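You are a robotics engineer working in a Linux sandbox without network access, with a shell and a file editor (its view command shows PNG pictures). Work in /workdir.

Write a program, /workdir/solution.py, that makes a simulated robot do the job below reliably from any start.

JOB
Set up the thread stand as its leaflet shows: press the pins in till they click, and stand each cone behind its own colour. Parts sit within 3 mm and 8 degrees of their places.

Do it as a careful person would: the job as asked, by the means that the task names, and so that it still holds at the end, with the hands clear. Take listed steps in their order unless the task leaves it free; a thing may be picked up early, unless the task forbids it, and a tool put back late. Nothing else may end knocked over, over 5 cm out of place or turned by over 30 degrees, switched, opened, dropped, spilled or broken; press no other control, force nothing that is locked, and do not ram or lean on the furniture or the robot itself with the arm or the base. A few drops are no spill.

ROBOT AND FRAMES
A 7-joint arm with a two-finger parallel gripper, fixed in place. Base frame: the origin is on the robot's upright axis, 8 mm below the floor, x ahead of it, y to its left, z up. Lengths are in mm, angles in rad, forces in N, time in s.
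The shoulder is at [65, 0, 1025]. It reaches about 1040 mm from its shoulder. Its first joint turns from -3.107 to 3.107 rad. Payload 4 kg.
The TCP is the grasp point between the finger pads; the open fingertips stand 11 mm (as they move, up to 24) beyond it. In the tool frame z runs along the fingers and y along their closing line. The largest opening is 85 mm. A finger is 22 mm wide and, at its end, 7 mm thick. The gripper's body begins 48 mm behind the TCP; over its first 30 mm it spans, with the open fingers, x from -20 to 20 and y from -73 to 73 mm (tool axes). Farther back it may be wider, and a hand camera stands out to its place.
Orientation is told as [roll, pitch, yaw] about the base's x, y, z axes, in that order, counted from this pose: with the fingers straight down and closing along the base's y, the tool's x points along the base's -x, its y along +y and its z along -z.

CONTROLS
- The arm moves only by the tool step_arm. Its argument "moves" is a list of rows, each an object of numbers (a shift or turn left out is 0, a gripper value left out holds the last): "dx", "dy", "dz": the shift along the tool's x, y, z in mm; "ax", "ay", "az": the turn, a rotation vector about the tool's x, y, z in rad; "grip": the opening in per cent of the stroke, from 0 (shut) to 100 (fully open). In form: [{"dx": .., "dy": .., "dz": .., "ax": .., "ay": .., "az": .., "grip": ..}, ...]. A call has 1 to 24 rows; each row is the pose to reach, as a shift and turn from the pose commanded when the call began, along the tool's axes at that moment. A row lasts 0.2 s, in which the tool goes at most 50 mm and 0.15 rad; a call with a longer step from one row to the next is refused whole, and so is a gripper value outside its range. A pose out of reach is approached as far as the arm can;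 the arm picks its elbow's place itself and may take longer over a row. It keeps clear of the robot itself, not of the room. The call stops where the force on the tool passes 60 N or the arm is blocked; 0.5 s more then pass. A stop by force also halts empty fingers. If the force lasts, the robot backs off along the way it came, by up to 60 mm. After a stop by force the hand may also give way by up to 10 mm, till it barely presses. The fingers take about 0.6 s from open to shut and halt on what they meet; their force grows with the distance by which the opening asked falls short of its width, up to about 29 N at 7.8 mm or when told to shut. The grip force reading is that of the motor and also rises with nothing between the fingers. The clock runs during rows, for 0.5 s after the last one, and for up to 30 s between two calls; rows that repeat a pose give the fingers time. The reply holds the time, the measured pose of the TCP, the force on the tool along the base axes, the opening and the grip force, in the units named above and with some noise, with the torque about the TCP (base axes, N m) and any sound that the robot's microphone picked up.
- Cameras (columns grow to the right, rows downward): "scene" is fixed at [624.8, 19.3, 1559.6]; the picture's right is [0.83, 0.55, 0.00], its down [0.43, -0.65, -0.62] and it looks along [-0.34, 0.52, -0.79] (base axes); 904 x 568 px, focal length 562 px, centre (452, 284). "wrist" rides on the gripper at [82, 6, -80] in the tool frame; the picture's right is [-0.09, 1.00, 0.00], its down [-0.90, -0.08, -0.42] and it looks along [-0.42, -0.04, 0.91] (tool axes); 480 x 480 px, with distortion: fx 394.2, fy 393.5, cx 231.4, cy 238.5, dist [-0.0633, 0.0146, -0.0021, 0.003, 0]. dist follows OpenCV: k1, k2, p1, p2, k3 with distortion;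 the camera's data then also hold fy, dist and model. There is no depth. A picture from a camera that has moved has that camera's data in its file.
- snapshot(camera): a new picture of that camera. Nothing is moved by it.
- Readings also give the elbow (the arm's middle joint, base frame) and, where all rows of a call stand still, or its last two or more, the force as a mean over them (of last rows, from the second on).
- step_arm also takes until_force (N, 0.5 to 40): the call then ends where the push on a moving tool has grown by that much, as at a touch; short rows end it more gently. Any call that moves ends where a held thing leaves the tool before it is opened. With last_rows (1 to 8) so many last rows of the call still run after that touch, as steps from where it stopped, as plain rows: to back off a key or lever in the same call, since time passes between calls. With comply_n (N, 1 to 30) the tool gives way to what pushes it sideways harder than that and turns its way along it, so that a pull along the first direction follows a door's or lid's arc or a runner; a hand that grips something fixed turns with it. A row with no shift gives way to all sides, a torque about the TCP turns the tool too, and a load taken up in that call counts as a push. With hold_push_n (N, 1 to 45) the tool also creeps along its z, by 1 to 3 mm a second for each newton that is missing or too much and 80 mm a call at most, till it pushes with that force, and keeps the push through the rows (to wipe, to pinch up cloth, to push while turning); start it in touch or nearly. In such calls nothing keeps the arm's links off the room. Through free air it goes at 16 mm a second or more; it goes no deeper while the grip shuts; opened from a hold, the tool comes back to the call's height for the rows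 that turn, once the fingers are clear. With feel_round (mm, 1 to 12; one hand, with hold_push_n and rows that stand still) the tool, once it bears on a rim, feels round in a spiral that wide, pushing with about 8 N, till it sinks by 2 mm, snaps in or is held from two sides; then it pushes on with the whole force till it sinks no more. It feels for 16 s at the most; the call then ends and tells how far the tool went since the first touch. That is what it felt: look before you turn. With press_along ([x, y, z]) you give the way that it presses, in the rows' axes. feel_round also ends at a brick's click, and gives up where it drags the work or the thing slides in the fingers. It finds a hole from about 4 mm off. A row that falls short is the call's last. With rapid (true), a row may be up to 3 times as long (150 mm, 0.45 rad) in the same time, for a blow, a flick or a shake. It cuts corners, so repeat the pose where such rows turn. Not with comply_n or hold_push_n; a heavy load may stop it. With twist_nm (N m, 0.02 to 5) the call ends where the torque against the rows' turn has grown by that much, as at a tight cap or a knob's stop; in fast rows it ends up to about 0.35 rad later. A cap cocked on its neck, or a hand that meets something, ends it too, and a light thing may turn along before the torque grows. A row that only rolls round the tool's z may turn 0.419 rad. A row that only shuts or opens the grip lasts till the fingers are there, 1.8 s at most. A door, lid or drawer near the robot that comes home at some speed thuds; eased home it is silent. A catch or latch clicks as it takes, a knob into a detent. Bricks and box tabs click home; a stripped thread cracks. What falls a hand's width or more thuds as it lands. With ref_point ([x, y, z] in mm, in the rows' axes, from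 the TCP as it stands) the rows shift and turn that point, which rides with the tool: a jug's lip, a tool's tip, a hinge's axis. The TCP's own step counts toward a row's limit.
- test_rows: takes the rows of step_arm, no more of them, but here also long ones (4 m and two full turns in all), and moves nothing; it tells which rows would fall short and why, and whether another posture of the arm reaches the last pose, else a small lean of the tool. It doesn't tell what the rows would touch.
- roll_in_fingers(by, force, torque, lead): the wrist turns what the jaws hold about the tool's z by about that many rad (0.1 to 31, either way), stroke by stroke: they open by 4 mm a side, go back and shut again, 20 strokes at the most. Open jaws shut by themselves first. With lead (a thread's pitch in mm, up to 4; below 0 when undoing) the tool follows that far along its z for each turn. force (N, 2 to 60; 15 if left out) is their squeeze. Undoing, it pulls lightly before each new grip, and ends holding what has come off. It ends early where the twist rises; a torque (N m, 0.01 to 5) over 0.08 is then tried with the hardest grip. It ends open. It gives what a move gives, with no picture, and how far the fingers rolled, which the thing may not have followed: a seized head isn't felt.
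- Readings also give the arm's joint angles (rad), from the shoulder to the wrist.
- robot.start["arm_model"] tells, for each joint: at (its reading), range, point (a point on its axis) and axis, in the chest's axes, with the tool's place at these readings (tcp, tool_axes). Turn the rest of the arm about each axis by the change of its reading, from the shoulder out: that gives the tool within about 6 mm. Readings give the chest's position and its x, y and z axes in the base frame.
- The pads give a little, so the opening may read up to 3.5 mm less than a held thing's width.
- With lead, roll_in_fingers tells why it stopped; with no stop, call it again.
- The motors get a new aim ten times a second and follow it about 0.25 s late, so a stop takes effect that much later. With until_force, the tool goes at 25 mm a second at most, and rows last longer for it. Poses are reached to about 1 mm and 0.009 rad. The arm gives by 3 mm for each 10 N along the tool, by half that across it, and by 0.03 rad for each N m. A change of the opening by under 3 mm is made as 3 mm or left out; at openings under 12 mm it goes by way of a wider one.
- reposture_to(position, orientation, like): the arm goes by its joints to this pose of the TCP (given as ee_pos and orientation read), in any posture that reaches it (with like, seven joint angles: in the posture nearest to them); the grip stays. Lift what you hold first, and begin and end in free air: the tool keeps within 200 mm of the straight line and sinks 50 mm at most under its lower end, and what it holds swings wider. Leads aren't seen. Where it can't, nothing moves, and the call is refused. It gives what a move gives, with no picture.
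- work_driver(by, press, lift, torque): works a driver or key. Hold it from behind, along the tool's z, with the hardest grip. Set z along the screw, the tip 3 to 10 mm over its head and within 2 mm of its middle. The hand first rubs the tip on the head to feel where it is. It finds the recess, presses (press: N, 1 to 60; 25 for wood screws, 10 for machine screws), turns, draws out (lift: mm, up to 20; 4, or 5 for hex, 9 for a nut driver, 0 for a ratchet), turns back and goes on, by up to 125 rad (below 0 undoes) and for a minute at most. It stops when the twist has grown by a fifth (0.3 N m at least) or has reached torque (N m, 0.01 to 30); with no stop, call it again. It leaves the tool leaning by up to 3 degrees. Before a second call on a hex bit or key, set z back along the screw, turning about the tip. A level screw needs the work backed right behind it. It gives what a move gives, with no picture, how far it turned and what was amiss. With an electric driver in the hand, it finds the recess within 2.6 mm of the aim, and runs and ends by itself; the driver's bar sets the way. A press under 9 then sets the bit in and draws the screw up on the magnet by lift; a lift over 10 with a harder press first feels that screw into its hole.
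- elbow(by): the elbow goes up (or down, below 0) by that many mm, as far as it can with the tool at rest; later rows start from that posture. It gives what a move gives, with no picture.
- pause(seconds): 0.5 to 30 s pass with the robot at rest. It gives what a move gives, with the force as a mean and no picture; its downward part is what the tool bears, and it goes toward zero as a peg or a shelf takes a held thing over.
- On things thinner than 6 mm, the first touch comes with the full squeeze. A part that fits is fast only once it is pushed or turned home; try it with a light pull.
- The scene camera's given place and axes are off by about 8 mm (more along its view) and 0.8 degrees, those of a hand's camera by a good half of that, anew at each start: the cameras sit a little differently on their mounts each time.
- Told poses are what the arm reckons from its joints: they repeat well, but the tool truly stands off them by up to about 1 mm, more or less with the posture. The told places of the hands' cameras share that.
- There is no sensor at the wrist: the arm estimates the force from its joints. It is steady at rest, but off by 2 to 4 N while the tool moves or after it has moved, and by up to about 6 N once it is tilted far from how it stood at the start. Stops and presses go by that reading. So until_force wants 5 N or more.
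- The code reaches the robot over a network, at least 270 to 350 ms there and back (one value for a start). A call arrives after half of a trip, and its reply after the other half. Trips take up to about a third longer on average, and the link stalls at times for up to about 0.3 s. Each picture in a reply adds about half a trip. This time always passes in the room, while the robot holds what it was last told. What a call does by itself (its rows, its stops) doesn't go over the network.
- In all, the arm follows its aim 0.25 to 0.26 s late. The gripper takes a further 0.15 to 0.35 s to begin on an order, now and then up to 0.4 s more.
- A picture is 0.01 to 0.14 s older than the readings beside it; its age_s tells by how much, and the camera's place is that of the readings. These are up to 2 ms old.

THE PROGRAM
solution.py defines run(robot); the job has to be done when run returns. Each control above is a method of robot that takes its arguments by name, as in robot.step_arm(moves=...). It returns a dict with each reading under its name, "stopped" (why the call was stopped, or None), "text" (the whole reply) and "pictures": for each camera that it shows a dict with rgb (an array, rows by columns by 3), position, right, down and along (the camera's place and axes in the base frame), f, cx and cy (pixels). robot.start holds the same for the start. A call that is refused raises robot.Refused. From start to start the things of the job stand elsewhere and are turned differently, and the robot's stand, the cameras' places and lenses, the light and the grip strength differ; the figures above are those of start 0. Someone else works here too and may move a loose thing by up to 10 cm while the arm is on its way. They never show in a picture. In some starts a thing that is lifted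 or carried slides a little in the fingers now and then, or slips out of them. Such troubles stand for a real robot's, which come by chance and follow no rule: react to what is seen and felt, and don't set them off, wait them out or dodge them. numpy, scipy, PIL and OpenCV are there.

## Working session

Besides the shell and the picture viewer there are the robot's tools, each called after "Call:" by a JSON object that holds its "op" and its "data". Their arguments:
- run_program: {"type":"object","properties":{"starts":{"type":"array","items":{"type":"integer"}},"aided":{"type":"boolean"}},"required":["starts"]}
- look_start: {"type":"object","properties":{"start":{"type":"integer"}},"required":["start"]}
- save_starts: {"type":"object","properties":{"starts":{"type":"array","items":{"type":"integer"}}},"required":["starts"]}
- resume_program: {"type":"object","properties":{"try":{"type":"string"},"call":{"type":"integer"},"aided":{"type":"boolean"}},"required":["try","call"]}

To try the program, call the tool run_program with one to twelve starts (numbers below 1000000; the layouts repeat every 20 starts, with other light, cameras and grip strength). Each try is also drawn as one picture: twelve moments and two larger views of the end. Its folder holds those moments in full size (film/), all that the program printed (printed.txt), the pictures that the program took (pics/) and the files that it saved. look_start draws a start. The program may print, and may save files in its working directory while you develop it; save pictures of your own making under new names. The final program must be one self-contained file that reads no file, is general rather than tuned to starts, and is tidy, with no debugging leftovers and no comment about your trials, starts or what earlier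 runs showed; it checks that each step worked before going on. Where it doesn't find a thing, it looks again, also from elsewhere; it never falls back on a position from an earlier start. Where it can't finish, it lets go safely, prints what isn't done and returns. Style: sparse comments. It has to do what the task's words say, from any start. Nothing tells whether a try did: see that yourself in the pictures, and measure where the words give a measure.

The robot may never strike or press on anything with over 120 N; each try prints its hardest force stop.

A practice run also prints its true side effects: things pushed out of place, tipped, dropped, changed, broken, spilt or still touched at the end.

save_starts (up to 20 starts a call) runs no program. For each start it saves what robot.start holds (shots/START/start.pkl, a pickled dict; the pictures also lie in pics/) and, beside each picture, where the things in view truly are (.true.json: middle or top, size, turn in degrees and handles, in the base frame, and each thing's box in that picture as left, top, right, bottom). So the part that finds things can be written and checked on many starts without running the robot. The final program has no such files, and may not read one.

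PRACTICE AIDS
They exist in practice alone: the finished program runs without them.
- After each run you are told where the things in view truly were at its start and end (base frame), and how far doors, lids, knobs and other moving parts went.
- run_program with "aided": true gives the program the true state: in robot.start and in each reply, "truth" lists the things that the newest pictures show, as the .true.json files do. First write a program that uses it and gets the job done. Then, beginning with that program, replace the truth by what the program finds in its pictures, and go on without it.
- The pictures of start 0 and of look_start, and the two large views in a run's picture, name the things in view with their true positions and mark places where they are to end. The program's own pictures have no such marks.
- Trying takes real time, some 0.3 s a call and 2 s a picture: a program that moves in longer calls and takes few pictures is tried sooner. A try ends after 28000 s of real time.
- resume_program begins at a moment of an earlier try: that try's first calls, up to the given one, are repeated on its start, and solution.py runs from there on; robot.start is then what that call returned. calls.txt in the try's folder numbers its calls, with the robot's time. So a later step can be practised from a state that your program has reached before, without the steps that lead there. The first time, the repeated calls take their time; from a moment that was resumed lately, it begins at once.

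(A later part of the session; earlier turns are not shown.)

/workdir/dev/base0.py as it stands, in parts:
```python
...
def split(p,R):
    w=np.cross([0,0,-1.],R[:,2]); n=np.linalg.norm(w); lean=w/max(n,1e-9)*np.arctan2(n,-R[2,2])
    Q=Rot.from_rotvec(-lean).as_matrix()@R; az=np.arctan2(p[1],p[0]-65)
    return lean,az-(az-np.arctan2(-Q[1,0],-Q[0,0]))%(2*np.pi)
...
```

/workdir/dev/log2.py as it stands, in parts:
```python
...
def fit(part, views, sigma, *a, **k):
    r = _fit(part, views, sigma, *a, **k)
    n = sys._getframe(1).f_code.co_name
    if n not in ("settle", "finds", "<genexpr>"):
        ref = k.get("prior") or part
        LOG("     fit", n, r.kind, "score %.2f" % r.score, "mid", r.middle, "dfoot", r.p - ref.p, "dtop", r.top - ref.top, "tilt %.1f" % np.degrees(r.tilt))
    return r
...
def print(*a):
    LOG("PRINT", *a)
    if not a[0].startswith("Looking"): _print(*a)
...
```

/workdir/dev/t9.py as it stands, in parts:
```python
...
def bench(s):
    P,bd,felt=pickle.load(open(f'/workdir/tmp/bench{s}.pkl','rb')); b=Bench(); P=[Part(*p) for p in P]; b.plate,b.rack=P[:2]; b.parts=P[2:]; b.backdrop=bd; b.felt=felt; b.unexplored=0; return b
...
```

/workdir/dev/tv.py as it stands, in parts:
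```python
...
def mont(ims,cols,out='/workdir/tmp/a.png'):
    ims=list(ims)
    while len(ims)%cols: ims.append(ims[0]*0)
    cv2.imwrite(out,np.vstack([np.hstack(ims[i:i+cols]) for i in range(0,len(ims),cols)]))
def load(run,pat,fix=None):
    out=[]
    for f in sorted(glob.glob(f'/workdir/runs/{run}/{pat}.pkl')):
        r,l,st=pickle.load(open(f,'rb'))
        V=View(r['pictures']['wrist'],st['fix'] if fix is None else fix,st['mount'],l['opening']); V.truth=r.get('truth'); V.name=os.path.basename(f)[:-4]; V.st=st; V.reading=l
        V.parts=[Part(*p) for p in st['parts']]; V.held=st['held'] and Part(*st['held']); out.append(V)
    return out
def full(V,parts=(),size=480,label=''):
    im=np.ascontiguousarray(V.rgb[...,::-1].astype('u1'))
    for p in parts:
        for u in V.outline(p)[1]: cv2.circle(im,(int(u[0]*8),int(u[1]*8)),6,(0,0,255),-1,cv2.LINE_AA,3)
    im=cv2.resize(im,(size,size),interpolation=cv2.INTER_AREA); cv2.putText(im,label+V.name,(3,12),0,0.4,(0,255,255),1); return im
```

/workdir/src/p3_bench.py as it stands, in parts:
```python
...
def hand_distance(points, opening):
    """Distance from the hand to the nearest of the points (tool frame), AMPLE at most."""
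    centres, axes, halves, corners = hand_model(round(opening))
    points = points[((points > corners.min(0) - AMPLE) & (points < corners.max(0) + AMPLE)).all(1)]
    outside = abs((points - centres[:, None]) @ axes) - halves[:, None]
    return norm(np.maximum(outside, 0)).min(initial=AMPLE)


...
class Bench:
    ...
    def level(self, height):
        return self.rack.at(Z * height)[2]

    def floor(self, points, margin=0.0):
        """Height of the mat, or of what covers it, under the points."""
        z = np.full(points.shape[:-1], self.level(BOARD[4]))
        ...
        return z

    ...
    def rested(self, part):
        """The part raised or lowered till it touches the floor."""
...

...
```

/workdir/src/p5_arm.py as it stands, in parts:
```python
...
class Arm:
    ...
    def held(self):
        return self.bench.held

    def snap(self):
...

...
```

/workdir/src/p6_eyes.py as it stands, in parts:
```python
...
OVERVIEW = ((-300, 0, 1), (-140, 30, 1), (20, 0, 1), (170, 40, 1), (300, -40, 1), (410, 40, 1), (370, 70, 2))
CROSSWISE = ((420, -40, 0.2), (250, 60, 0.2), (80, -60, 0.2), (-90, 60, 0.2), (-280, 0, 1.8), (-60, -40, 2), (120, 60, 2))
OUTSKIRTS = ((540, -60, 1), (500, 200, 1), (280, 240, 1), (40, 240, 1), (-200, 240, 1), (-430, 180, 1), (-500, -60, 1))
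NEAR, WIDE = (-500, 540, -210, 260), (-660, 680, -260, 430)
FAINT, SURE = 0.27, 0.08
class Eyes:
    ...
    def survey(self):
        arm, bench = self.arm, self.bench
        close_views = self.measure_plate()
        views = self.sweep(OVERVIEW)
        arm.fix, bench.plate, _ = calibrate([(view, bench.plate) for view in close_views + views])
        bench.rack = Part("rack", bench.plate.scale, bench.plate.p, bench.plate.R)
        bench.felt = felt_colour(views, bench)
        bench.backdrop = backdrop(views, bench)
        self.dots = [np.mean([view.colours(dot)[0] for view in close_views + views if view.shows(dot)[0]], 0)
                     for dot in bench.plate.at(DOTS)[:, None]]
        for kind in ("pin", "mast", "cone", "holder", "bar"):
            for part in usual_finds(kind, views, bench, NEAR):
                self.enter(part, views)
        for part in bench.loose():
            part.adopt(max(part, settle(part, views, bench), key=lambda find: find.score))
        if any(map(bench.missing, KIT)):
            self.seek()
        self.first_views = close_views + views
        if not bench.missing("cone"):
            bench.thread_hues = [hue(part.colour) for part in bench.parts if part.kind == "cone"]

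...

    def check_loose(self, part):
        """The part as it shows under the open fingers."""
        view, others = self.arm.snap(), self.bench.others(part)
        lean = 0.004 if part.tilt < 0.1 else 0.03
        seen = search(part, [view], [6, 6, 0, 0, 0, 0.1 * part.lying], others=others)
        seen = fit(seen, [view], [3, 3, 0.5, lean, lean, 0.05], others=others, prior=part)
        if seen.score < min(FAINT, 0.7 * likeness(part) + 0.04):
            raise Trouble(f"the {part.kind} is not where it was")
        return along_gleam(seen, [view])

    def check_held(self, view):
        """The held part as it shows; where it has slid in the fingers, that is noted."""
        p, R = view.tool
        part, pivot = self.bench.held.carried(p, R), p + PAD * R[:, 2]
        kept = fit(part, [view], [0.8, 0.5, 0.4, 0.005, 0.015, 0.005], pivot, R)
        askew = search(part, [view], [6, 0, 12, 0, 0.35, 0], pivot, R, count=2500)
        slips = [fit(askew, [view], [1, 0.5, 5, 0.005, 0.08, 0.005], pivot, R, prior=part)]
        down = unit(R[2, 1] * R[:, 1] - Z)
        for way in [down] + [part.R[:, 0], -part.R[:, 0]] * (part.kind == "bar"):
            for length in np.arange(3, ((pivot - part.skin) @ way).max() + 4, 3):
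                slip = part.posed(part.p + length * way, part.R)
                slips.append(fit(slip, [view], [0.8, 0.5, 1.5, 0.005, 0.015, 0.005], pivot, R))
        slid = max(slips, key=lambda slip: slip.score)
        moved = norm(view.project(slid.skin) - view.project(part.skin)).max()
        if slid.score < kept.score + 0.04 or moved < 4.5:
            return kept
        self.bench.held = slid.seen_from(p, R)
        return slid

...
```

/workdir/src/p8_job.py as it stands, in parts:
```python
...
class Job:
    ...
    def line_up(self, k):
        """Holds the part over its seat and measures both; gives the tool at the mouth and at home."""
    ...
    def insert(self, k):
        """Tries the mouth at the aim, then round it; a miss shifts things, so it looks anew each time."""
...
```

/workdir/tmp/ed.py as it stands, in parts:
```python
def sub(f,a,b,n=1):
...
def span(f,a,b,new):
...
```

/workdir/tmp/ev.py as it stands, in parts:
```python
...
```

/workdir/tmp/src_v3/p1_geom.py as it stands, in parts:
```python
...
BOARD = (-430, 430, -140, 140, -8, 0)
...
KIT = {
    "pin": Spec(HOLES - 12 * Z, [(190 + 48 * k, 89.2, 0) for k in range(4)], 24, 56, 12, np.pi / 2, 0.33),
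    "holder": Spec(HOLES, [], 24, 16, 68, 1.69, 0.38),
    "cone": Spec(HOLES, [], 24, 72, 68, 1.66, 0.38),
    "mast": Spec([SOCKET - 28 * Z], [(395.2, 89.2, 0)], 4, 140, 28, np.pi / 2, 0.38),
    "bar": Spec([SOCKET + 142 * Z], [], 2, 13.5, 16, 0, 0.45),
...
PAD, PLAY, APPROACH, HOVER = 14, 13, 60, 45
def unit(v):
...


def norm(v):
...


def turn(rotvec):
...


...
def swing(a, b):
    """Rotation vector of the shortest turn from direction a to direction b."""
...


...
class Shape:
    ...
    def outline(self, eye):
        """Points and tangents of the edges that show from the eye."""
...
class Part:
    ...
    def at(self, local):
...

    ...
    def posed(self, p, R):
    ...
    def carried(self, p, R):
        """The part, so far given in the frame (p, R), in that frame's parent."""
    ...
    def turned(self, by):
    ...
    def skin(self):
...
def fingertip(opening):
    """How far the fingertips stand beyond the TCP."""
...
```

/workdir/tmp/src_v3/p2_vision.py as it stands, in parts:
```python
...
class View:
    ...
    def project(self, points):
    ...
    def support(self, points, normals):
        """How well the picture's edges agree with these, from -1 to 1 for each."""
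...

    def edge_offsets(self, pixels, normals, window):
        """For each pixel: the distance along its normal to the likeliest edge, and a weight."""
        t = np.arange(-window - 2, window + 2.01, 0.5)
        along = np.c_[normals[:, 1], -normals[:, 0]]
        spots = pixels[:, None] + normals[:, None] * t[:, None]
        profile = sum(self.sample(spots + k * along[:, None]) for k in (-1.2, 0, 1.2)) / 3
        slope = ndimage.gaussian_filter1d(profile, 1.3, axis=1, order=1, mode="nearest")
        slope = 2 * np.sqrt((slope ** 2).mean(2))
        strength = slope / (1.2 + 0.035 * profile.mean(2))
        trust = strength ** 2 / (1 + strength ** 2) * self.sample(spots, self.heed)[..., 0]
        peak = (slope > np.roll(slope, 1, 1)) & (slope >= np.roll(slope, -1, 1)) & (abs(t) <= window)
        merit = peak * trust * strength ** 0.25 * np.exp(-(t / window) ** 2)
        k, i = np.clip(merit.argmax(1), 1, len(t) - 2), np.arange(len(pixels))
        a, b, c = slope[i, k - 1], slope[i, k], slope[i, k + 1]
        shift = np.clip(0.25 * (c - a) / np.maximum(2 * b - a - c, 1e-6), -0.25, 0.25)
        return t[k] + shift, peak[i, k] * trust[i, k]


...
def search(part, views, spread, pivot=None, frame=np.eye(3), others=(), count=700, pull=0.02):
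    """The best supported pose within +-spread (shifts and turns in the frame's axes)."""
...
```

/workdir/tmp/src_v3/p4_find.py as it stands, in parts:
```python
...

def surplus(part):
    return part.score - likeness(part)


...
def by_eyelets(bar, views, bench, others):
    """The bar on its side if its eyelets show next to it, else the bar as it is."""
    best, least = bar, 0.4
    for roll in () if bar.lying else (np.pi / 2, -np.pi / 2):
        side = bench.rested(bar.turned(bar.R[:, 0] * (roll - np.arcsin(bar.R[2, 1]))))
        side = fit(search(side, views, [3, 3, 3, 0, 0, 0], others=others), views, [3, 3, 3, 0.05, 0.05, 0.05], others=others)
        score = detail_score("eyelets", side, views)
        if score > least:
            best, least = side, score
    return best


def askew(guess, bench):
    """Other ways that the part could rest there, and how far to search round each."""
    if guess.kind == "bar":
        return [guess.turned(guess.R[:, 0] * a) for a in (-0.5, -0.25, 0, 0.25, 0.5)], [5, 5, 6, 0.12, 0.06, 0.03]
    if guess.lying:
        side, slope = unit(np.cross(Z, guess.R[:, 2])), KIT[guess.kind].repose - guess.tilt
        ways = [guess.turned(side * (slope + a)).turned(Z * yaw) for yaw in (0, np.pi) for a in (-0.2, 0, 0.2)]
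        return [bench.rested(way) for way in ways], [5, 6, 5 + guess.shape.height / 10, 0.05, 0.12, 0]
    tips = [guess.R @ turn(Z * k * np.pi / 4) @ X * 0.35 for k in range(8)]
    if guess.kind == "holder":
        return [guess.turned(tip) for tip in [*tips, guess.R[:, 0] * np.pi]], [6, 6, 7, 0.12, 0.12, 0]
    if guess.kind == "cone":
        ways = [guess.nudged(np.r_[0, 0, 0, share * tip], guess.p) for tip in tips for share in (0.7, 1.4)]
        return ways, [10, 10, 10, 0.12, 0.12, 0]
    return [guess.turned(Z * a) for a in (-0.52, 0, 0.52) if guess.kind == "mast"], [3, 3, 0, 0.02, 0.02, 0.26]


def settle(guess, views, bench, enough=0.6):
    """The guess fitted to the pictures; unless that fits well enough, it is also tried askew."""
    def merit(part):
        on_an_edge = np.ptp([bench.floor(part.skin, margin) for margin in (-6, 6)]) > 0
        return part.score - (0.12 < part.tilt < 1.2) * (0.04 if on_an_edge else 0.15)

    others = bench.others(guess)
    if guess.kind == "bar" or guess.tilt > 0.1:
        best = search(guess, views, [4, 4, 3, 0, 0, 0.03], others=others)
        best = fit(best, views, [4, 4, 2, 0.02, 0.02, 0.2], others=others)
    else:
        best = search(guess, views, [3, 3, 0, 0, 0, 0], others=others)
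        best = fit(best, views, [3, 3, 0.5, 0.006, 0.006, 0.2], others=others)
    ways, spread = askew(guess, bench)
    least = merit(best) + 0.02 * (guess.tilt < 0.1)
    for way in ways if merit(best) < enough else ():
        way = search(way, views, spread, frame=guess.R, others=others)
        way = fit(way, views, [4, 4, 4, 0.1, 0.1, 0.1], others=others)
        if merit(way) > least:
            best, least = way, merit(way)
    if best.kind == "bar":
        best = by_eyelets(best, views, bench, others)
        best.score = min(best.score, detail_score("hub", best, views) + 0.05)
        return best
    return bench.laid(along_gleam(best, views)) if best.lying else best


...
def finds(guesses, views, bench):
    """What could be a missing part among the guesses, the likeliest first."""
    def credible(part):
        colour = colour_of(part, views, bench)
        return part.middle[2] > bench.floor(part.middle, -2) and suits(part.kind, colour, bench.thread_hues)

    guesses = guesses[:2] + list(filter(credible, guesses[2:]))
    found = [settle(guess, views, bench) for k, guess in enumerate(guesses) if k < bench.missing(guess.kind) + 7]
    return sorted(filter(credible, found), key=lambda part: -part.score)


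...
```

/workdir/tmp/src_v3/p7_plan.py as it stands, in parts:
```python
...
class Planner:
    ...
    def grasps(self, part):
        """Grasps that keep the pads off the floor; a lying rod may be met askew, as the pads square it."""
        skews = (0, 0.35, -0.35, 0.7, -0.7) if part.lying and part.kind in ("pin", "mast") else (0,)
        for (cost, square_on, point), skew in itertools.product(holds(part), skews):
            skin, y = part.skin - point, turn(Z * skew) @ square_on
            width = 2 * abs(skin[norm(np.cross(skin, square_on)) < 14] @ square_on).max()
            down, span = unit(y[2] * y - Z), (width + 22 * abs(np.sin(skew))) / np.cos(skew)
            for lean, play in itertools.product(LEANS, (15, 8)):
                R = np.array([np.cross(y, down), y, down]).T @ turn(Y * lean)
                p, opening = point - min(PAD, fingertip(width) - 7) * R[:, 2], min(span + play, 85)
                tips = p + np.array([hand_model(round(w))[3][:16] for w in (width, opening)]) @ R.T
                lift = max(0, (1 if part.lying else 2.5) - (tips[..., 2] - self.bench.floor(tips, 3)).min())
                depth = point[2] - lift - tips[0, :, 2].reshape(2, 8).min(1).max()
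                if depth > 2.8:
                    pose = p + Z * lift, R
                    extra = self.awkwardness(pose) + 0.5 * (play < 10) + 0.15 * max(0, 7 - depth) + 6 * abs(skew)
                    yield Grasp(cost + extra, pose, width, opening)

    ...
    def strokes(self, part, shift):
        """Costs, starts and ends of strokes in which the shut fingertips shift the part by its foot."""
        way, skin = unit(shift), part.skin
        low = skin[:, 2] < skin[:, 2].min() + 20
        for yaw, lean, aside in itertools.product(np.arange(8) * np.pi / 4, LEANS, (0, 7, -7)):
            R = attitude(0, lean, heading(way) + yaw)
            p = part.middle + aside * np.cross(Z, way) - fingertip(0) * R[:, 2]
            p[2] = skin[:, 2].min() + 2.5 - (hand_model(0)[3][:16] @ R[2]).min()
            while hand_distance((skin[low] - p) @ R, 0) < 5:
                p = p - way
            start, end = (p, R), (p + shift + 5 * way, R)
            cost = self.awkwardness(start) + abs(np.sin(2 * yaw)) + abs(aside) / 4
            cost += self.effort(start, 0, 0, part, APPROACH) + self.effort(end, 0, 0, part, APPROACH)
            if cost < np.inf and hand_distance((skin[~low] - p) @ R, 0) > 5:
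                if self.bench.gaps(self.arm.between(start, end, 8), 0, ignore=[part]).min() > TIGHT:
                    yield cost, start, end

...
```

View /workdir/tmp/a.png

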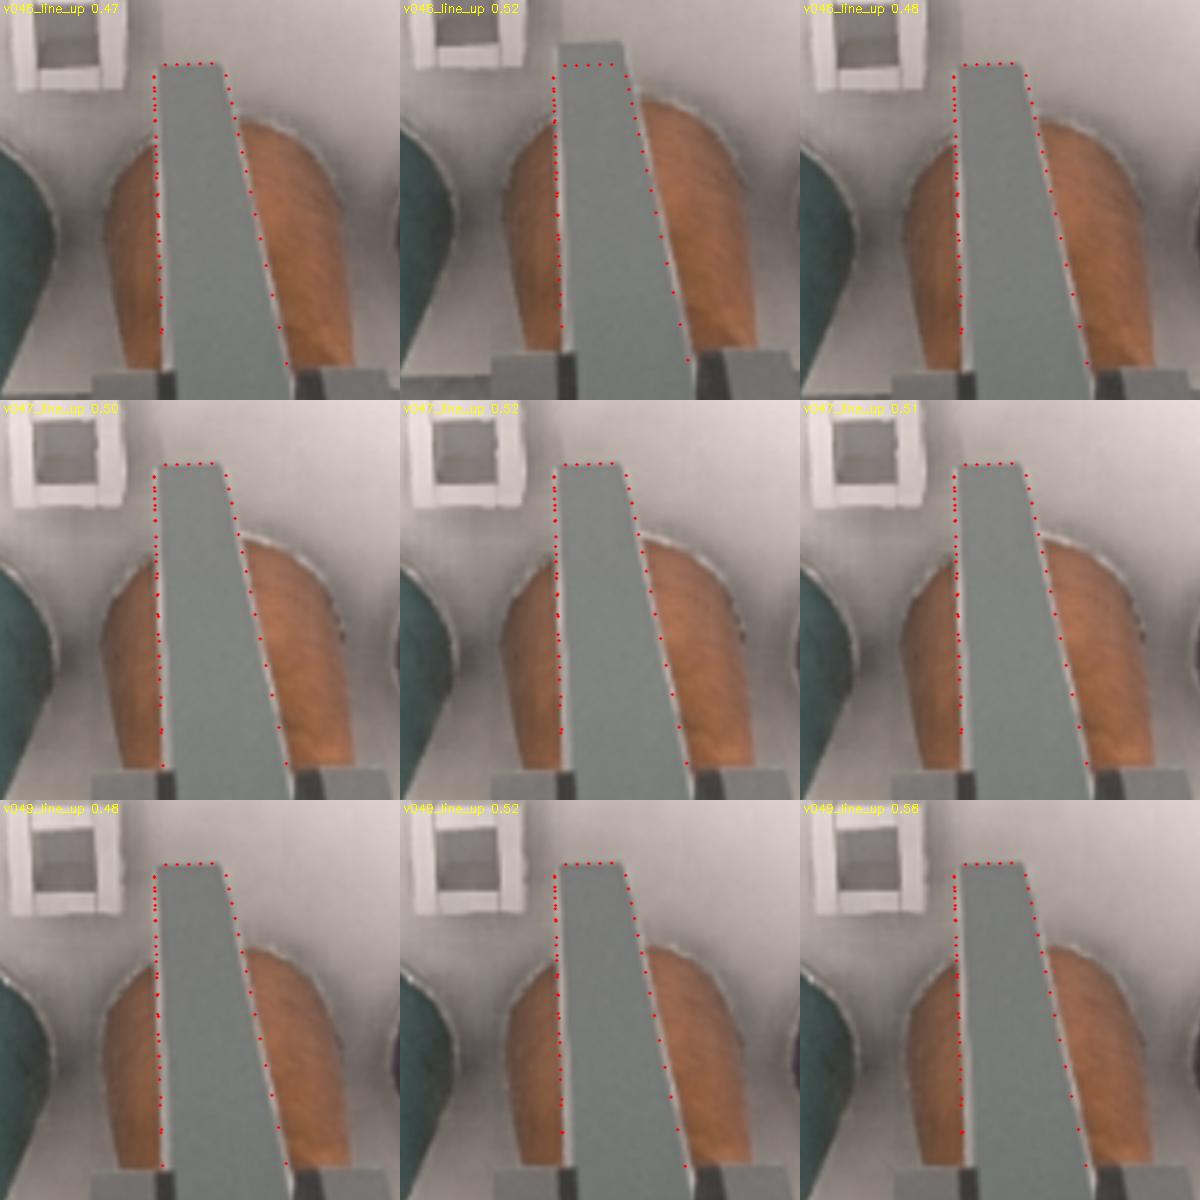

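```bash
cd /workdir && cat > dev/t21.py <<'EOF'
exec(open('/workdir/dev/tv.py').read())
def cross(part,view):
    points,_,normals=view.outline(part); w=normals[:,1]**2
    return w@view.support(points,normals)/(w.sum()+1)
def hyps(V):
    view=V; p,R=view.tool; part,pivot=V.held.carried(p,R),p+PAD*R[:,2]
    kept = fit(part, [view], [0.8, 0.5, 0.4, 0.005, 0.015, 0.005], pivot, R)
    askew = search(part, [view], [6, 0, 12, 0, 0.35, 0], pivot, R, count=2500)
    slips = [fit(askew, [view], [1, 0.5, 5, 0.005, 0.08, 0.005], pivot, R, prior=part)]
    down = unit(R[2, 1] * R[:, 1] - Z)
    for way in [down] + [part.R[:, 0], -part.R[:, 0]] * (part.kind == "bar"):
        for length in np.arange(3, ((pivot - part.skin) @ way).max() + 4, 3):
            slip = part.posed(part.p + length * way, part.R)
            slips.append(fit(slip, [view], [0.8, 0.5, 1.5, 0.005, 0.015, 0.005], pivot, R))
    T=[t for t in V.truth or [] if part.kind in t['name'].split()[-1]]
    t=T and min(T,key=lambda t:norm(part.middle-t['centre']))
    out=[]
    for q in [kept]+slips:
        mid=q.at([0,0,13.5]) if q.kind=='bar' else q.middle
        out.append([q.score,cross(q,V),norm(view.project(q.skin)-view.project(part.skin)).max(),*(t['centre']-mid if t else np.full(3,np.nan)),*(q.p-part.p)])
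    return np.array(out)
if __name__=='__main__':
    res={}
    runs=sorted(glob.glob('/workdir/runs/0[23][0-9]_*'))[int(sys.argv[1])::2]
    for r in runs:
        n=os.path.basename(r)
        for f in sorted(glob.glob(r+'/v*line_up.pkl')):
            try:
                V=load(n,os.path.basename(f)[:-4])[0]
                if V.held: res[n,V.name]=(V.held.kind,hyps(V))
            except Exception as e: print(n,f,e)
        pickle.dump(res,open(f'/workdir/tmp/hyp{sys.argv[1]}.pkl','wb'))
EOF
ls runs/0[23]*/v*line_up.pkl | wc -l; (OMP_NUM_THREADS=1 timeout 560 python dev/t21.py 0 & OMP_NUM_THREADS=1 timeout 560 python dev/t21.py 1; wait) 2>&1 | tail -5
```

```text
696
```

```bash
cd /workdir && cat > /tmp/b.py <<'EOF'
import pickle,numpy as np,collections
np.set_printoptions(precision=2,suppress=True,linewidth=170)
R={**pickle.load(open('tmp/hyp0.pkl','rb')),**pickle.load(open('tmp/hyp1.pkl','rb'))}
print(len(R))
def pick(H,w,m):
    s=H[:,0]+w*H[:,1]; i=1+s[1:].argmax()
    return 0 if s[i]<s[0]+m or H[i,2]<4.5 else i
for w,m in ((0,.04),(.15,.04),(.15,.06),(.3,.04),(.3,.06),(.3,.08),(.5,.06),(.5,.1)):
    bad=collections.Counter(); n=collections.Counter(); sl=0
    for k,(kind,H) in R.items():
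        if np.isnan(H[0,3]): continue
        i=pick(H,w,m); e=np.linalg.norm(H[:,3:5],axis=1); n[kind]+=1; sl+=i>0
        if e[i]>1.5 or abs(H[i,5])>4: bad[kind]+=1
    print(w,m,sl,dict(bad),sum(bad.values()))
print(n)
for k,(kind,H) in sorted(R.items()):
    a,b=pick(H,0,.04),pick(H,.3,.06)
    if np.linalg.norm(H[a,6:]-H[b,6:])>1.2: print(k[0],k[1][:4],kind,a,H[a,:6],'->',b,H[b,:6])
EOF
python /tmp/b.py
```

```text
696
0 0.04 34 {'pin': 12, 'cone': 7, 'bar': 7, 'holder': 2, 'mast': 35} 63
0.15 0.04 51 {'pin': 18, 'cone': 7, 'holder': 2, 'mast': 35, 'bar': 6} 68
0.15 0.06 37 {'pin': 15, 'cone': 7, 'holder': 2, 'mast': 35, 'bar': 6} 65
0.3 0.04 54 {'pin': 20, 'cone': 8, 'holder': 2, 'mast': 35, 'bar': 6} 71
0.3 0.06 47 {'pin': 19, 'cone': 7, 'holder': 2, 'mast': 35, 'bar': 6} 69
0.3 0.08 40 {'pin': 18, 'cone': 7, 'holder': 2, 'mast': 35, 'bar': 6} 68
0.5 0.06 62 {'pin': 26, 'cone': 8, 'holder': 2, 'mast': 35, 'bar': 6} 77
0.5 0.1 41 {'pin': 18, 'cone': 7, 'holder': 2, 'mast': 35, 'bar': 6} 68
Counter({'pin': 150, 'holder': 90, 'mast': 74, 'cone': 71, 'bar': 22})
022_start1001 v060 pin 0 [ 0.47  0.18  0.45  0.58 -0.83 -0.78] -> 1 [ 0.44  0.63 24.72 -3.67 -0.66  2.66]
022_start102 v053 cone 0 [ 0.34  0.61  4.46 -0.42 -0.47 -3.69] -> 3 [ 0.4   0.73  4.61 -0.71 -0.32  0.84]
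022_start102 v054 cone 0 [ 0.36  0.6   6.01 -0.46 -0.27 -3.88] -> 4 [ 0.4   0.72  7.38 -0.68 -0.26  2.  ]
022_start137 v018 pin 0 [ 0.35  0.15  1.22 -0.1  -0.14  0.44] -> 1 [ 0.35  0.64 28.05 -5.01  0.04  3.45]
022_start137 v050 bar 17 [  0.27   0.14 110.12 -81.62  89.41  -2.02] -> 45 [  0.25   0.54 302.15  -0.5    0.69  -0.37]
022_start142 v016 pin 0 [ 0.45  0.13  0.58  0.75 -0.54 -0.24] -> 1 [ 0.47  0.55  4.86  0.78 -0.48 -1.34]
022_start148 v014 pin 2 [ 0.43  0.27  5.82  0.91 -1.74  2.06] -> 0 [ 0.36  0.36  4.13  0.79 -1.43 -0.09]
022_start149 v065 cone 2 [0.4  0.59 5.52 0.49 1.05 2.05] -> 0 [0.36 0.57 3.14 0.23 1.19 0.07]
023_start137 v016 pin 0 [0.46 0.19 2.96 0.07 0.49 0.78] -> 1 [ 0.47  0.4   8.96 -0.53  1.29 -2.04]
024_start1001 v054 pin 0 [ 0.48  0.27  0.76  0.65  0.09 -1.  ] -> 1 [ 0.49  0.56 25.16 -3.57  0.54  2.66]
025_start201 v016 pin 0 [ 0.54  0.12  1.82 -0.03  0.43  2.  ] -> 1 [ 0.5   0.49 11.77  0.2   0.46  0.68]
025_start201 v018 pin 0 [ 0.54  0.27  1.1  -0.53  0.22  0.49] -> 1 [ 0.56  0.72  9.11 -0.6   0.37 -1.11]
025_start203 v051 pin 0 [ 0.3   0.32  1.65  0.47  0.44 -0.8 ] -> 1 [ 0.33  0.56 11.53 -0.88  2.19 -0.23]
025_start203 v058 pin 0 [ 0.43  0.12  2.78 -0.23  0.2   1.59] -> 1 [ 0.44  0.45 10.08 -0.21 -0.36 -1.14]
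025_start203 v059 pin 0 [ 0.45  0.21  2.82 -1.08  0.54  1.11] -> 1 [ 0.46  0.46 10.25 -1.   -0.06 -1.7 ]
025_start203 v060 pin 0 [ 0.42  0.13  2.2  -0.69  0.04  1.02] -> 1 [ 0.43  0.54  9.9  -0.75 -0.29 -1.37]
025_start207 v020 pin 0 [ 0.34  0.25  1.87 -0.14  0.75  0.46] -> 1 [ 0.34  0.57 28.44 -4.33 -0.33  3.64]
027_start203 v031 pin 2 [ 0.41  0.3   6.12  0.23 -2.12  1.41] -> 0 [ 0.36  0.28  2.67  0.17 -1.75 -0.71]
027_start213 v068 mast 1 [ 0.55  0.4  11.27 -0.83  1.24  1.4 ] -> 0 [0.48 0.59 3.09 0.59 0.04 1.41]
027_start213 v089 mast 0 [ 0.59  0.76  5.72 -0.38  0.52  0.81] -> 2 [ 0.62  0.88  9.64 -0.94  0.97  2.26]
027_start213 v147 mast 1 [ 0.54  0.56  6.38 -0.33  0.95  1.9 ] -> 0 [ 0.5   0.56  1.46  0.86 -0.09  1.66]
027_start216 v181 mast 0 [  0.39   0.12   4.1   -1.21   1.95 -18.46] -> 1 [  0.43   0.5    7.46  -0.3    0.94 -17.46]
027_start216 v183 mast 6 [ 0.45  0.4  57.44 -1.17  1.92 -2.59] -> 1 [  0.44   0.46   7.43  -0.57   1.2  -17.38]
027_start218 v020 pin 0 [ 0.42  0.21  1.47 -0.62  0.05 -1.09] -> 1 [ 0.41  0.63 28.7  -4.48 -0.42  3.18]
027_start218 v100 mast 0 [ 0.57  0.44  4.44 -0.6   0.28  0.91] -> 1 [ 0.6   0.81 11.14 -0.99  0.78  1.08]
029_start221 v020 pin 0 [ 0.31  0.27  0.82  0.34 -0.73  0.56] -> 1 [ 0.34  0.47 25.43 -4.5  -0.5   3.53]
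030_start300 v046 mast 1 [0.52 0.42 5.77  nan  nan  nan] -> 0 [0.47 0.63 1.09  nan  nan  nan]
030_start300 v048 mast 0 [0.51 0.48 0.62  nan  nan  nan] -> 1 [0.49 0.77 5.92  nan  nan  nan]
030_start302 v020 pin 0 [0.46 0.08 0.69  nan  nan  nan] -> 1 [0.44 0.42 6.31  nan  nan  nan]
030_start306 v020 pin 0 [0.48 0.29 1.92  nan  nan  nan] -> 1 [0.51 0.38 8.57  nan  nan  nan]
030_start307 v025 holder 0 [0.44 0.46 2.99  nan  nan  nan] -> 1 [0.46 0.63 6.51  nan  nan  nan]
030_start307 v037 cone 1 [0.36 0.58 4.87  nan  nan  nan] -> 0 [0.32 0.57 2.54  nan  nan  nan]
030_start308 v014 pin 0 [0.4  0.21 2.48  nan  nan  nan] -> 1 [ 0.4   0.48 26.2    nan   nan   nan]
031_start312 v021 pin 0 [0.37 0.34 2.1   nan  nan  nan] -> 1 [ 0.38  0.55 23.09   nan   nan   nan]
031_start313 v020 pin 0 [0.44 0.32 0.6   nan  nan  nan] -> 1 [ 0.41  0.66 23.22   nan   nan   nan]
031_start314 v026 pin 0 [0.48 0.1  2.19  nan  nan  nan] -> 1 [ 0.49  0.44 11.96   nan   nan   nan]
031_start315 v043 cone 1 [0.38 0.6  5.07  nan  nan  nan] -> 0 [0.33 0.65 2.8   nan  nan  nan]
031_start316 v044 cone 1 [0.52 0.79 5.74  nan  nan  nan] -> 0 [0.47 0.79 3.29  nan  nan  nan]
```

```bash
cd /workdir && cat >> /tmp/b.py <<'EOF'
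print('-----')
def pick2(H,m,v):
    s=np.where(H[:,1]>H[0,1]-v,H[:,0],-1); i=1+s[1:].argmax()
    return 0 if s[i]<H[0,0]+m or H[i,2]<4.5 else i
for k,(kind,H) in sorted(R.items()):
    a,b=pick(H,0,.04),pick2(H,.04,.05)
    if np.linalg.norm(H[a,6:]-H[b,6:])>0.8: print(k[0],k[1][:4],kind,a,H[a,:6],'->',b,H[b,:6])
print('-----')
c=collections.Counter()
for k,(kind,H) in sorted(R.items()):
    i=pick2(H,.04,.05)
    if np.linalg.norm(H[i,3:5])>1.8 or abs(H[i,5])>4:
        c[k[0],kind]+=1
        if c[k[0],kind]==1: print(k[0],k[1][:4],kind,i,H[i,:6])
print(c)
EOF
python /tmp/b.py | sed -n '/-----/,$p'
```

```text
-----
022_start148 v014 pin 2 [ 0.43  0.27  5.82  0.91 -1.74  2.06] -> 1 [ 0.41  0.35  4.97  1.11 -1.84  0.95]
027_start213 v068 mast 1 [ 0.55  0.4  11.27 -0.83  1.24  1.4 ] -> 0 [0.48 0.59 3.09 0.59 0.04 1.41]
030_start300 v046 mast 1 [0.52 0.42 5.77  nan  nan  nan] -> 0 [0.47 0.63 1.09  nan  nan  nan]
-----
022_start1001 v075 cone 0 [ 0.43  0.72  0.84  1.82 -0.38  0.4 ]
022_start102 v052 cone 0 [ 0.35  0.64  3.37 -0.28 -0.17 -4.05]
022_start137 v050 bar 17 [  0.27   0.14 110.12 -81.62  89.41  -2.02]
022_start142 v047 mast 0 [0.63 0.7  0.48 1.87 1.2  3.31]
022_start148 v014 pin 1 [ 0.41  0.35  4.97  1.11 -1.84  0.95]
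022_start149 v018 pin 2 [0.49 0.41 4.5  1.75 1.16 1.5 ]
022_start149 v056 cone 1 [ 0.43  0.64 11.98  0.8   2.21  0.55]
022_start149 v068 mast 16 [ 0.73  0.66 86.1   0.9   2.22  4.09]
027_start203 v031 pin 2 [ 0.41  0.3   6.12  0.23 -2.12  1.41]
027_start216 v016 pin 0 [ 0.62  0.49  0.43  1.85  1.01 -1.97]
027_start216 v077 holder 0 [ 0.32  0.61  1.5   0.27 -0.02 -4.19]
027_start216 v080 cone 0 [ 0.43  0.63  1.81  0.57  2.01 -2.74]
027_start216 v122 mast 1 [  0.47   0.77  14.33  -2.49   2.24 -17.27]
028_start225 v039 bar 0 [ 0.68  0.72  8.23  1.72 -1.54  0.88]
029_start220 v040 bar 0 [ 0.51  0.49  5.54  1.52 -1.23  1.67]
029_start222 v025 pin 3 [ 0.46  0.64  5.15  0.16 -0.47  4.79]
Counter({('027_start216', 'mast'): 32, ('028_start225', 'bar'): 4, ('027_start216', 'cone'): 3, ('029_start222', 'pin'): 2, ('022_start1001', 'cone'): 1, ('022_start102', 'cone'): 1, ('022_start137', 'bar'): 1, ('022_start142', 'mast'): 1, ('022_start148', 'pin'): 1, ('022_start149', 'pin'): 1, ('022_start149', 'cone'): 1, ('022_start149', 'mast'): 1, ('027_start203', 'pin'): 1, ('027_start216', 'pin'): 1, ('027_start216', 'holder'): 1, ('029_start220', 'bar'): 1})
```

```bash
cd /workdir && cat > /tmp/a.py <<'EOF'
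exec(open('/workdir/dev/tv.py').read())
R={**pickle.load(open('tmp/hyp0.pkl','rb')),**pickle.load(open('tmp/hyp1.pkl','rb'))}
ims=[]
for run,n in (('022_start137','v050_line_up'),('028_start225','v039_line_up')):
    H=R[run,n][1]; V=load(run,n)[0]; part=V.held.carried(*V.tool); print(V.held.p,V.held.R[:,2],V.reading['opening'])
    for i in [0,*np.argsort(-H[:,0])[:3]]:
        print(i,H[i]); ims.append(full(V,[part.posed(part.p+H[i,6:],part.R)],420))
mont(ims,4)
EOF
python /tmp/a.py; python tmp/ev.py 022_start137 | tail -8 | cut -c1-200
```

```text
[-63.02   0.    24.83] [ 0.13 -0.   -0.99] 14.0
0 [  0.2   -0.12   2.45 -56.16  60.19  -1.33   0.75   0.09   0.14]
17 [  0.27   0.14 110.12 -81.62  89.41  -2.02  26.21 -29.13   0.83]
51 [  0.25   0.02 385.78  11.37 -12.95  -1.58 -66.7   73.15   0.39]
45 [  0.25   0.54 302.15  -0.5    0.69  -0.37 -54.9   59.58  -0.82]
[ 4.46 -0.   30.06] [-0.27  0.   -0.96] 17.3
0 [ 0.68  0.72  8.23  1.72 -1.54  0.88 -0.75  0.27  0.24]
6 [ 0.68  0.71 20.82  2.78 -2.39  1.67 -1.75  1.07 -0.56]
1 [ 0.68  0.72  9.71  1.84 -1.64  0.97 -0.86  0.36  0.15]
0 [ 0.68  0.72  8.23  1.72 -1.54  0.88 -0.75  0.27  0.24]
#0 pin 0 #1 pin 1 #2 pin 2 #3 pin 3 #4 holder 0
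  v022 HOLD SLID [0.18 -0. 29] -> [-0.98 -0.04 34] axis [0. 0. -1.] -> [0.01 0. -1. ] [226, 541, 895] tilt 0 yaw 74 truth-mine [-1.21 0.47 1.06] #5 holder 1 #6 holder 2 #7 holder 3 #8 cone 1 #9 cone 2
  v048 PLAN cost 8.98 w 13/28 toolz [-0.31 -0.13 -0.94] uv [273 -101 13] None
  v050 P the mast has left its place.
  v061 INSPECT bar [52 663 767] s0.61 tilt 0 => bar [52 663 767] s0.56 tilt 3 IN tilt 0 truth-mine [0.16 0.12 0.02] #14 mast 0 #15 bar 0
  v070 P The thread stand is set up.
```

View /workdir/tmp/a.png

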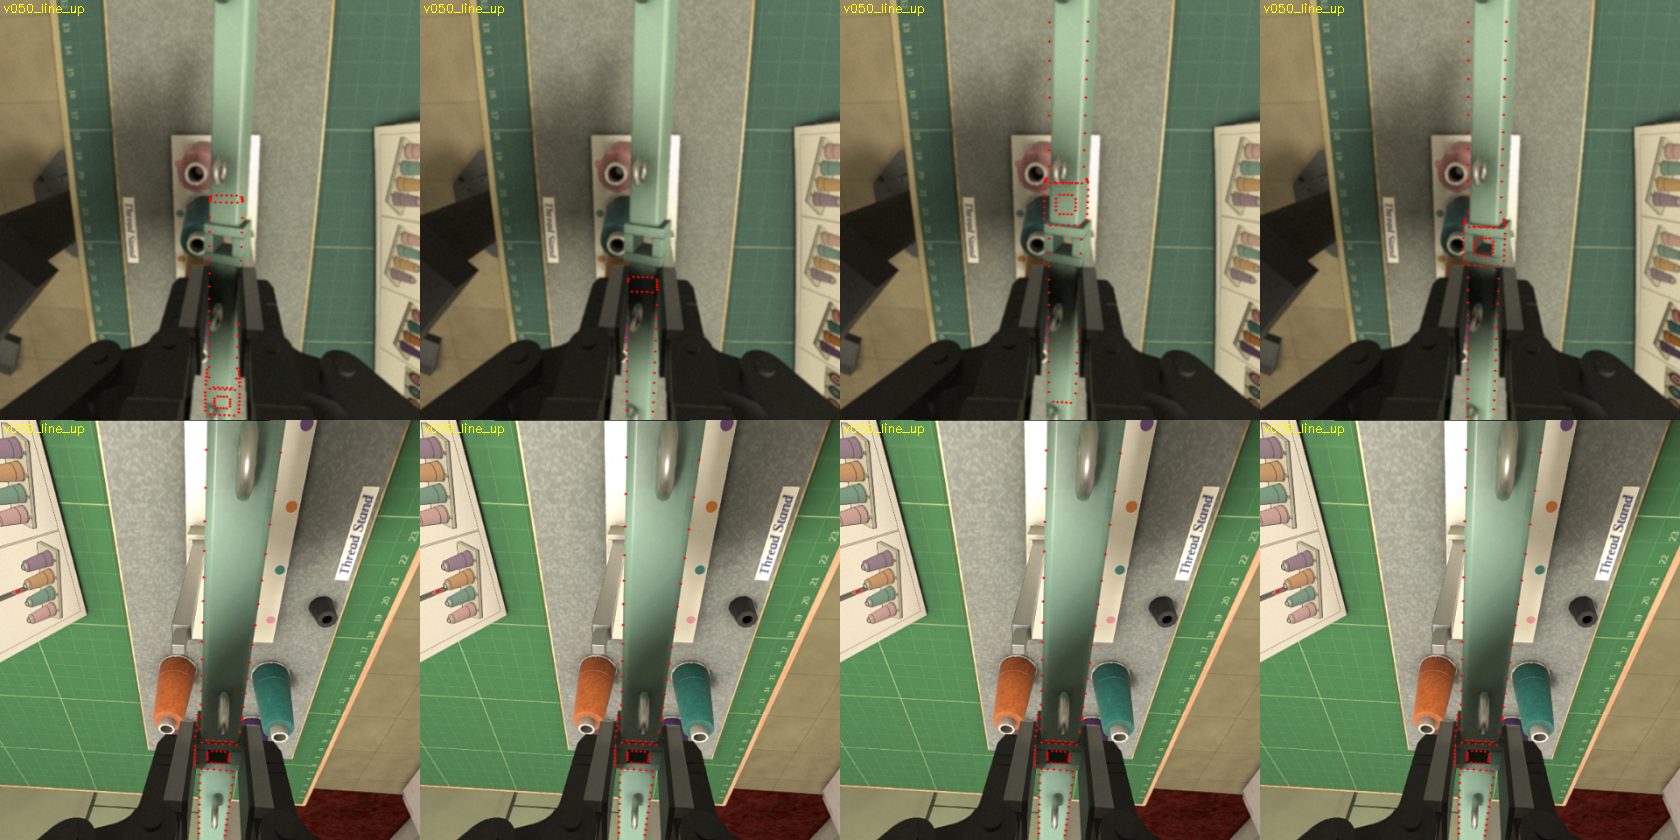

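```bash
cd /workdir && cat > /tmp/e2.py <<'EOF'
import sys; sys.path.insert(0,'/workdir/tmp')
from ed import sub, span
V='src/p2_vision.py'; F='src/p4_find.py'; E='src/p6_eyes.py'; P='src/p7_plan.py'
sub(V,'''    def edge_offsets(self''','''    def cross_support(self, part):
        """Support for those of the part's edges that run across the picture."""
        points, _, normals = self.outline(part)
        weight = normals[:, 1] ** 2
        return weight @ self.support(points, normals) / (weight.sum() + 1)

    def edge_offsets(self''')
sub(E,'''        slid = max(slips, key=lambda slip: slip.score)
''','''        least = view.cross_support(kept) - 0.05
        slid = max([slip for slip in slips if view.cross_support(slip) > least], key=score_of, default=kept)
''')
sub(F,'''def surplus(part):''','''def score_of(part):
    return part.score


def surplus(part):''')
sub(F,"sorted(filter(credible, found), key=lambda part: -part.score)","sorted(filter(credible, found), key=score_of, reverse=True)")
sub(E,"key=lambda find: find.score","key=score_of")
span(E,'    def check_loose(self, part):','        if seen.score < min(FAINT','''    def check_loose(self, part):
        """The part as it shows under the open fingers; what stood askew may have settled since."""
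        def shown(guess):
            lean = 0.004 if guess.tilt < 0.1 else 0.03
            found = search(guess, [view], [6, 6, 0, 0, 0, 0.1 * (part.tilt > 0.1)], others=others)
            return fit(found, [view], [3, 3, 0.5, lean, lean, 0.05], others=others, prior=guess)

        view, others = self.arm.snap(), self.bench.others(part)
        seen = shown(part)
        if part.tilt > 0.1 and not part.lying:
            upright = turn(swing(part.R[:, 2], Z)) @ part.R
            flat = max((shown(part.posed([*part.p[:2], self.bench.level(z)], upright)) for z in BOARD[4:]), key=score_of)
            if flat.score > seen.score + 0.12:
                seen = flat
''')
span(F,'''    if guess.lying:
        side, slope''','''    tips = [guess.R''','''    if guess.lying:
        side, slope = unit(np.cross(Z, guess.R[:, 2])), KIT[guess.kind].repose - guess.tilt
        if guess.kind == "holder":
            ways = [guess.turned(side * slope).turned(Z * k * np.pi / 6) for k in range(12)]
            return [bench.rested(way) for way in ways], [5, 6, 7, 0.26, 0.25, 0]
        ways = [guess.turned(side * (slope + a)).turned(Z * yaw) for yaw in (0, np.pi) for a in (-0.2, 0, 0.2)]
        return [bench.rested(way) for way in ways], [5, 6, 5 + guess.shape.height / 10, 0.05, 0.12, 0]
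''')
sub(F,"search(way, views, spread, frame=guess.R, others=others)","search(way, views, spread, frame=(way if way.lying else guess).R, others=others)")
sub(F,'''        side = fit(search(side, views, [3, 3, 3, 0, 0, 0], others=others), views, [3, 3, 3, 0.05, 0.05, 0.05], others=others)
''','''        side = search(side, views, [3, 3, 3, 0, 0, 0], others=others)
        side = fit(side, views, [3, 3, 3, 0.05, 0.05, 0.05], others=others)
''')
sub(E,"(-90, 60, 0.2), (-280, 0, 1.8), (-60","(-90, 60, 0.2),\n             (-280, 0, 1.8), (-60")
span(P,'''                lift = max(0, (1 if''','''                if depth > 2.8''','''                room = (tips[..., 2] - self.bench.floor(tips, 3)).min()
                depth = point[2] - tips[0, :, 2].reshape(2, 8).min(1).max()
                lift = max(0, 1 - room, min(2.5 - room, depth - 5))
                depth -= lift
''')
sub(P,'''            while hand_distance((skin[low] - p) @ R, 0) < 5:
                p = p - way
''','''            while hand_distance((skin[low] - p) @ R, 0) < 5:
                p = p - way
            if norm(skin - p - fingertip(0) * R[:, 2]).min() > 25:
                continue
''')
EOF
python /tmp/e2.py; cat dev/t12.py | head -30; cat dev/t17.py | head -40; cat dev/mc.py | head -60
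```

```text
from t9 import *
CASES=[('015_start4',15,'pin'),('015_start7',22,'pin'),('017_start8',16,'pin'),('017_start6',103,'cone'),('017_start6',89,'cone'),('017_start6',16,'pin'),('017_start2',16,'pin'),('017_start2',40,'pin'),('017_start5',17,'pin'),('017_start5',44,'pin')]
def views(run,a,n): return [V for k in range(a,a+n) for V in load(run,'v%03d_s*'%k)]
def err(f,Vs):
    T=[t for V in Vs for t in V.truth if f.kind in t['name'].split()[-1]]; t=min(T,key=lambda t:norm(f.middle-t['centre'])); return t['centre']-f.middle
def tryplan(j,f):
    b=j.bench; t=time.time(); b.parts.append(f); k=[k for kind,k in j.empty_seats() if kind==f.kind][0]
    try:
        g,rest=j.planner.plan(f,b.seat(f.kind,k)); r='c%.1f w%.0f/%.0f lean %.0f gap %.1f %s'%(g.cost,g.width,g.opening,np.degrees(np.arccos(-g.pose[1][2,2])),b.gaps([g.pose],g.opening,ignore=[f])[0],'REST' if rest else '')
        r+=' noroute'*(j.arm.route(j.arm.pose,backed(g.pose,60),g.opening) is None)
    except Trouble as e: r='NONE'
    b.parts.remove(f); return r+' %.0fs'%(time.time()-t)
if __name__=='__main__':
  for run,a,kind in CASES[int(sys.argv[1])::2]:
    Vs=views(run,a,7); b,O=rebench(run,Vs[0]); O=O+load(run,'v00*plate',Vs[0].st['fix']); t=time.time(); N=[news(V,O,b) for V in Vs]
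    F=finds(lying_guesses(kind,N,b,NEAR),N,b)
    print(run,a,len(Vs),' | '.join('%.2f t%.0f %s'%(f.score,np.degrees(f.tilt),err(f,Vs).round(1)) for f in F[:2]),tryplan(job(run[9:],b),F[0]))
from t12 import *
STUCK=[('025_start203',70,'holder',(655,-144)),('025_start201',57,'holder',(390,420)),('025_start211',82,'holder',(264,306)),('025_start213',69,'mast',(261,570))]
def case(run,a,kind,xy):
    V=load(run,'v%03d_*'%a)[0]; b,O=rebench(run,V)
    r=Rb(); r.start=pickle.load(open('/workdir/shots/0/start.pkl','rb')); j=Job(r); j.bench=j.arm.bench=j.eyes.bench=j.planner.bench=b; j.arm.pose=V.st['pose']
    p=min((p for p in b.parts if p.kind==kind),key=lambda p:norm(p.middle[:2]-xy))
    if p.lying: p.adopt(b.laid(p))
    k=[k for kk,k in j.empty_seats() if kk==kind][0]
    return j,b,p,b.seat(kind,k)
def why(j,p):
    b=j.bench; C=Counter(); best=[]
    for g in j.planner.grasps(p):
        hd=hand_distance(p.seen_from(*g.pose).skin,g.opening); st=max(j.arm.strain(g.pose),j.arm.strain(backed(g.pose,60)))
        g0=b.gaps([g.pose],g.width,ignore=[p])[0]; col=[backed(g.pose,h) for h in (0,12,25,40,60)]; col+=[raised(col[-1],h) for h in (25,55,90,130)]
        g1=b.gaps(col,g.opening,ignore=[p]).min() if g0>0 else g0
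        C['self'*int(hd<2)+' strain'*int(st>.95)+' gap0'*int(g0<=3)+' gap1'*int(g0>3>=g1)]+=1
        best.append((round(min(g0,g1),1),round(st,2),round(hd,1),round(g.width),round(g.opening),(g.pose[1][:,2]@b.rack.R).round(2)))
    print(p.kind,b.rack.local(p.middle).round(),(p.R[:,2]@b.rack.R).round(2),dict(C))
    for x in sorted([x for x in best if x[2]>=2],key=lambda x:-min(x[0],6)+10*max(0,x[1]-.9))[:3]: print('   ',*x)
if __name__=='__main__':
    ims=[]
    for c in STUCK:
        j,b,p,seat=case(*c); why(j,p)
        Vs=views(c[0],c[1],7); V=min(Vs,key=lambda V:norm(V.project(p.middle)-[240,200])); ims.append(crop(V,[p],340,pad=60,gamma=.9))
    mont(ims,4)
from t9 import *
from t17 import why
BEN=[0,2,3,4,5,6,7,8,10,11,14,15,16,17,18,19,41]
ORDER=list(KIT)
def stage(b,kind,n):
    for kk in ORDER[:ORDER.index(kind)+1]:
        ps=[p for p in b.parts if p.kind==kk]
        ks=[1,2,3,0] if kk=='cone' else list(range(len(KIT[kk].seats)))
        for p,k in list(zip(ps,ks))[:(n if kk==kind else 9)]:
            p.adopt(b.seat(kk,k)); p.seat=k
def clear(b,p,q,gap=4):
    cloud=np.vstack([b.backdrop]+[o.skin for o in b.others(p)])
    f=b.floor(q.skin,2)
    return KDTree(cloud[:,:2]).query(q.skin[:,:2])[0].min()>gap and f.max()<b.level(1) and not any(norm((o.middle-q.middle)[:2])<25 for o in b.parts if o is not p)
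def trial(j,p,k):
    b=j.bench;A=j.arm; seat=b.seat(p.kind,k)
    r=j.planner.plan(p,seat)
    if not r:
        try: j.planner.best_stroke(p); return 'stroke'
        except Trouble as e: return 'NOPLAN'
    g,goals=r; rest=seat not in goals
    if not A.route(A.pose,backed(g.pose,60),g.opening): return 'NOROUTE1'
    held=between_pads(p.seen_from(*g.pose)); b.parts.remove(p)
    c,pp,_=j.planner.best_put(held,goals,g.width)
    r2=A.route(backed(g.pose,45),raised(pp,45 if rest else KIT[p.kind].travel+45),g.width,held)
    b.parts.append(p)
    return ('rest' if rest else 'ok') if r2 else 'NOROUTE2'
if __name__=='__main__':
    seed=int(sys.argv[1]); rng=np.random.default_rng(seed); C=Counter(); t0=time.time(); fails=[]
    while time.time()-t0<float(sys.argv[2]):
        s=rng.choice(BEN); b=bench(s); j=job(s,b)
        kind=rng.choice(sys.argv[3].split(','))
        ps=[p for p in b.parts if p.kind==kind]
        if len(ps)<len(KIT[kind].seats): continue
        rng.shuffle(b.parts); n=rng.integers(len(ps)); stage(b,kind,len(ps)-1 if kind!='cone' else n)
        p=[p for p in b.loose() if p.kind==kind][0]
        for _ in range(100):
            if kind=='holder': xy=b.rack.at([rng.uniform(-90,470),rng.uniform(-165,165),0])
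            elif kind=='bar': xy=b.rack.at([rng.uniform(230,460),rng.uniform(-150,60),0])
            else: a=rng.uniform(0,6.3); xy=p.p+rng.uniform(60,100)*np.array([np.cos(a),np.sin(a),0])
            q=b.rested(p.posed(xy,turn(Z*rng.uniform(0,6.3))))
            if clear(b,p,q): break
        else: continue
        p.adopt(q); k=[k for kk,k in j.empty_seats() if kk==kind][0]
        r=trial(j,p,k); C[kind,r]+=1
        if r[0]=='N':
            near=sorted((round(norm((o.middle-p.middle)[:2])),o.kind) for o in b.parts if o is not p)[:2]
            print(r,s,kind,b.rack.local(p.middle).round(),'reach %.0f'%norm((p.p-j.arm.shoulder)[:2]),near,'leaf %.0f'%KDTree(b.backdrop).query(p.middle)[0],flush=True)
            fails.append((s,[(o.kind,o.scale,o.p,o.R,o.seat) for o in b.parts],b.parts.index(p),k))
    print(sorted(C.items())); pickle.dump(fails,open(f'/workdir/tmp/mcfail{seed}.pkl','wb'))
```

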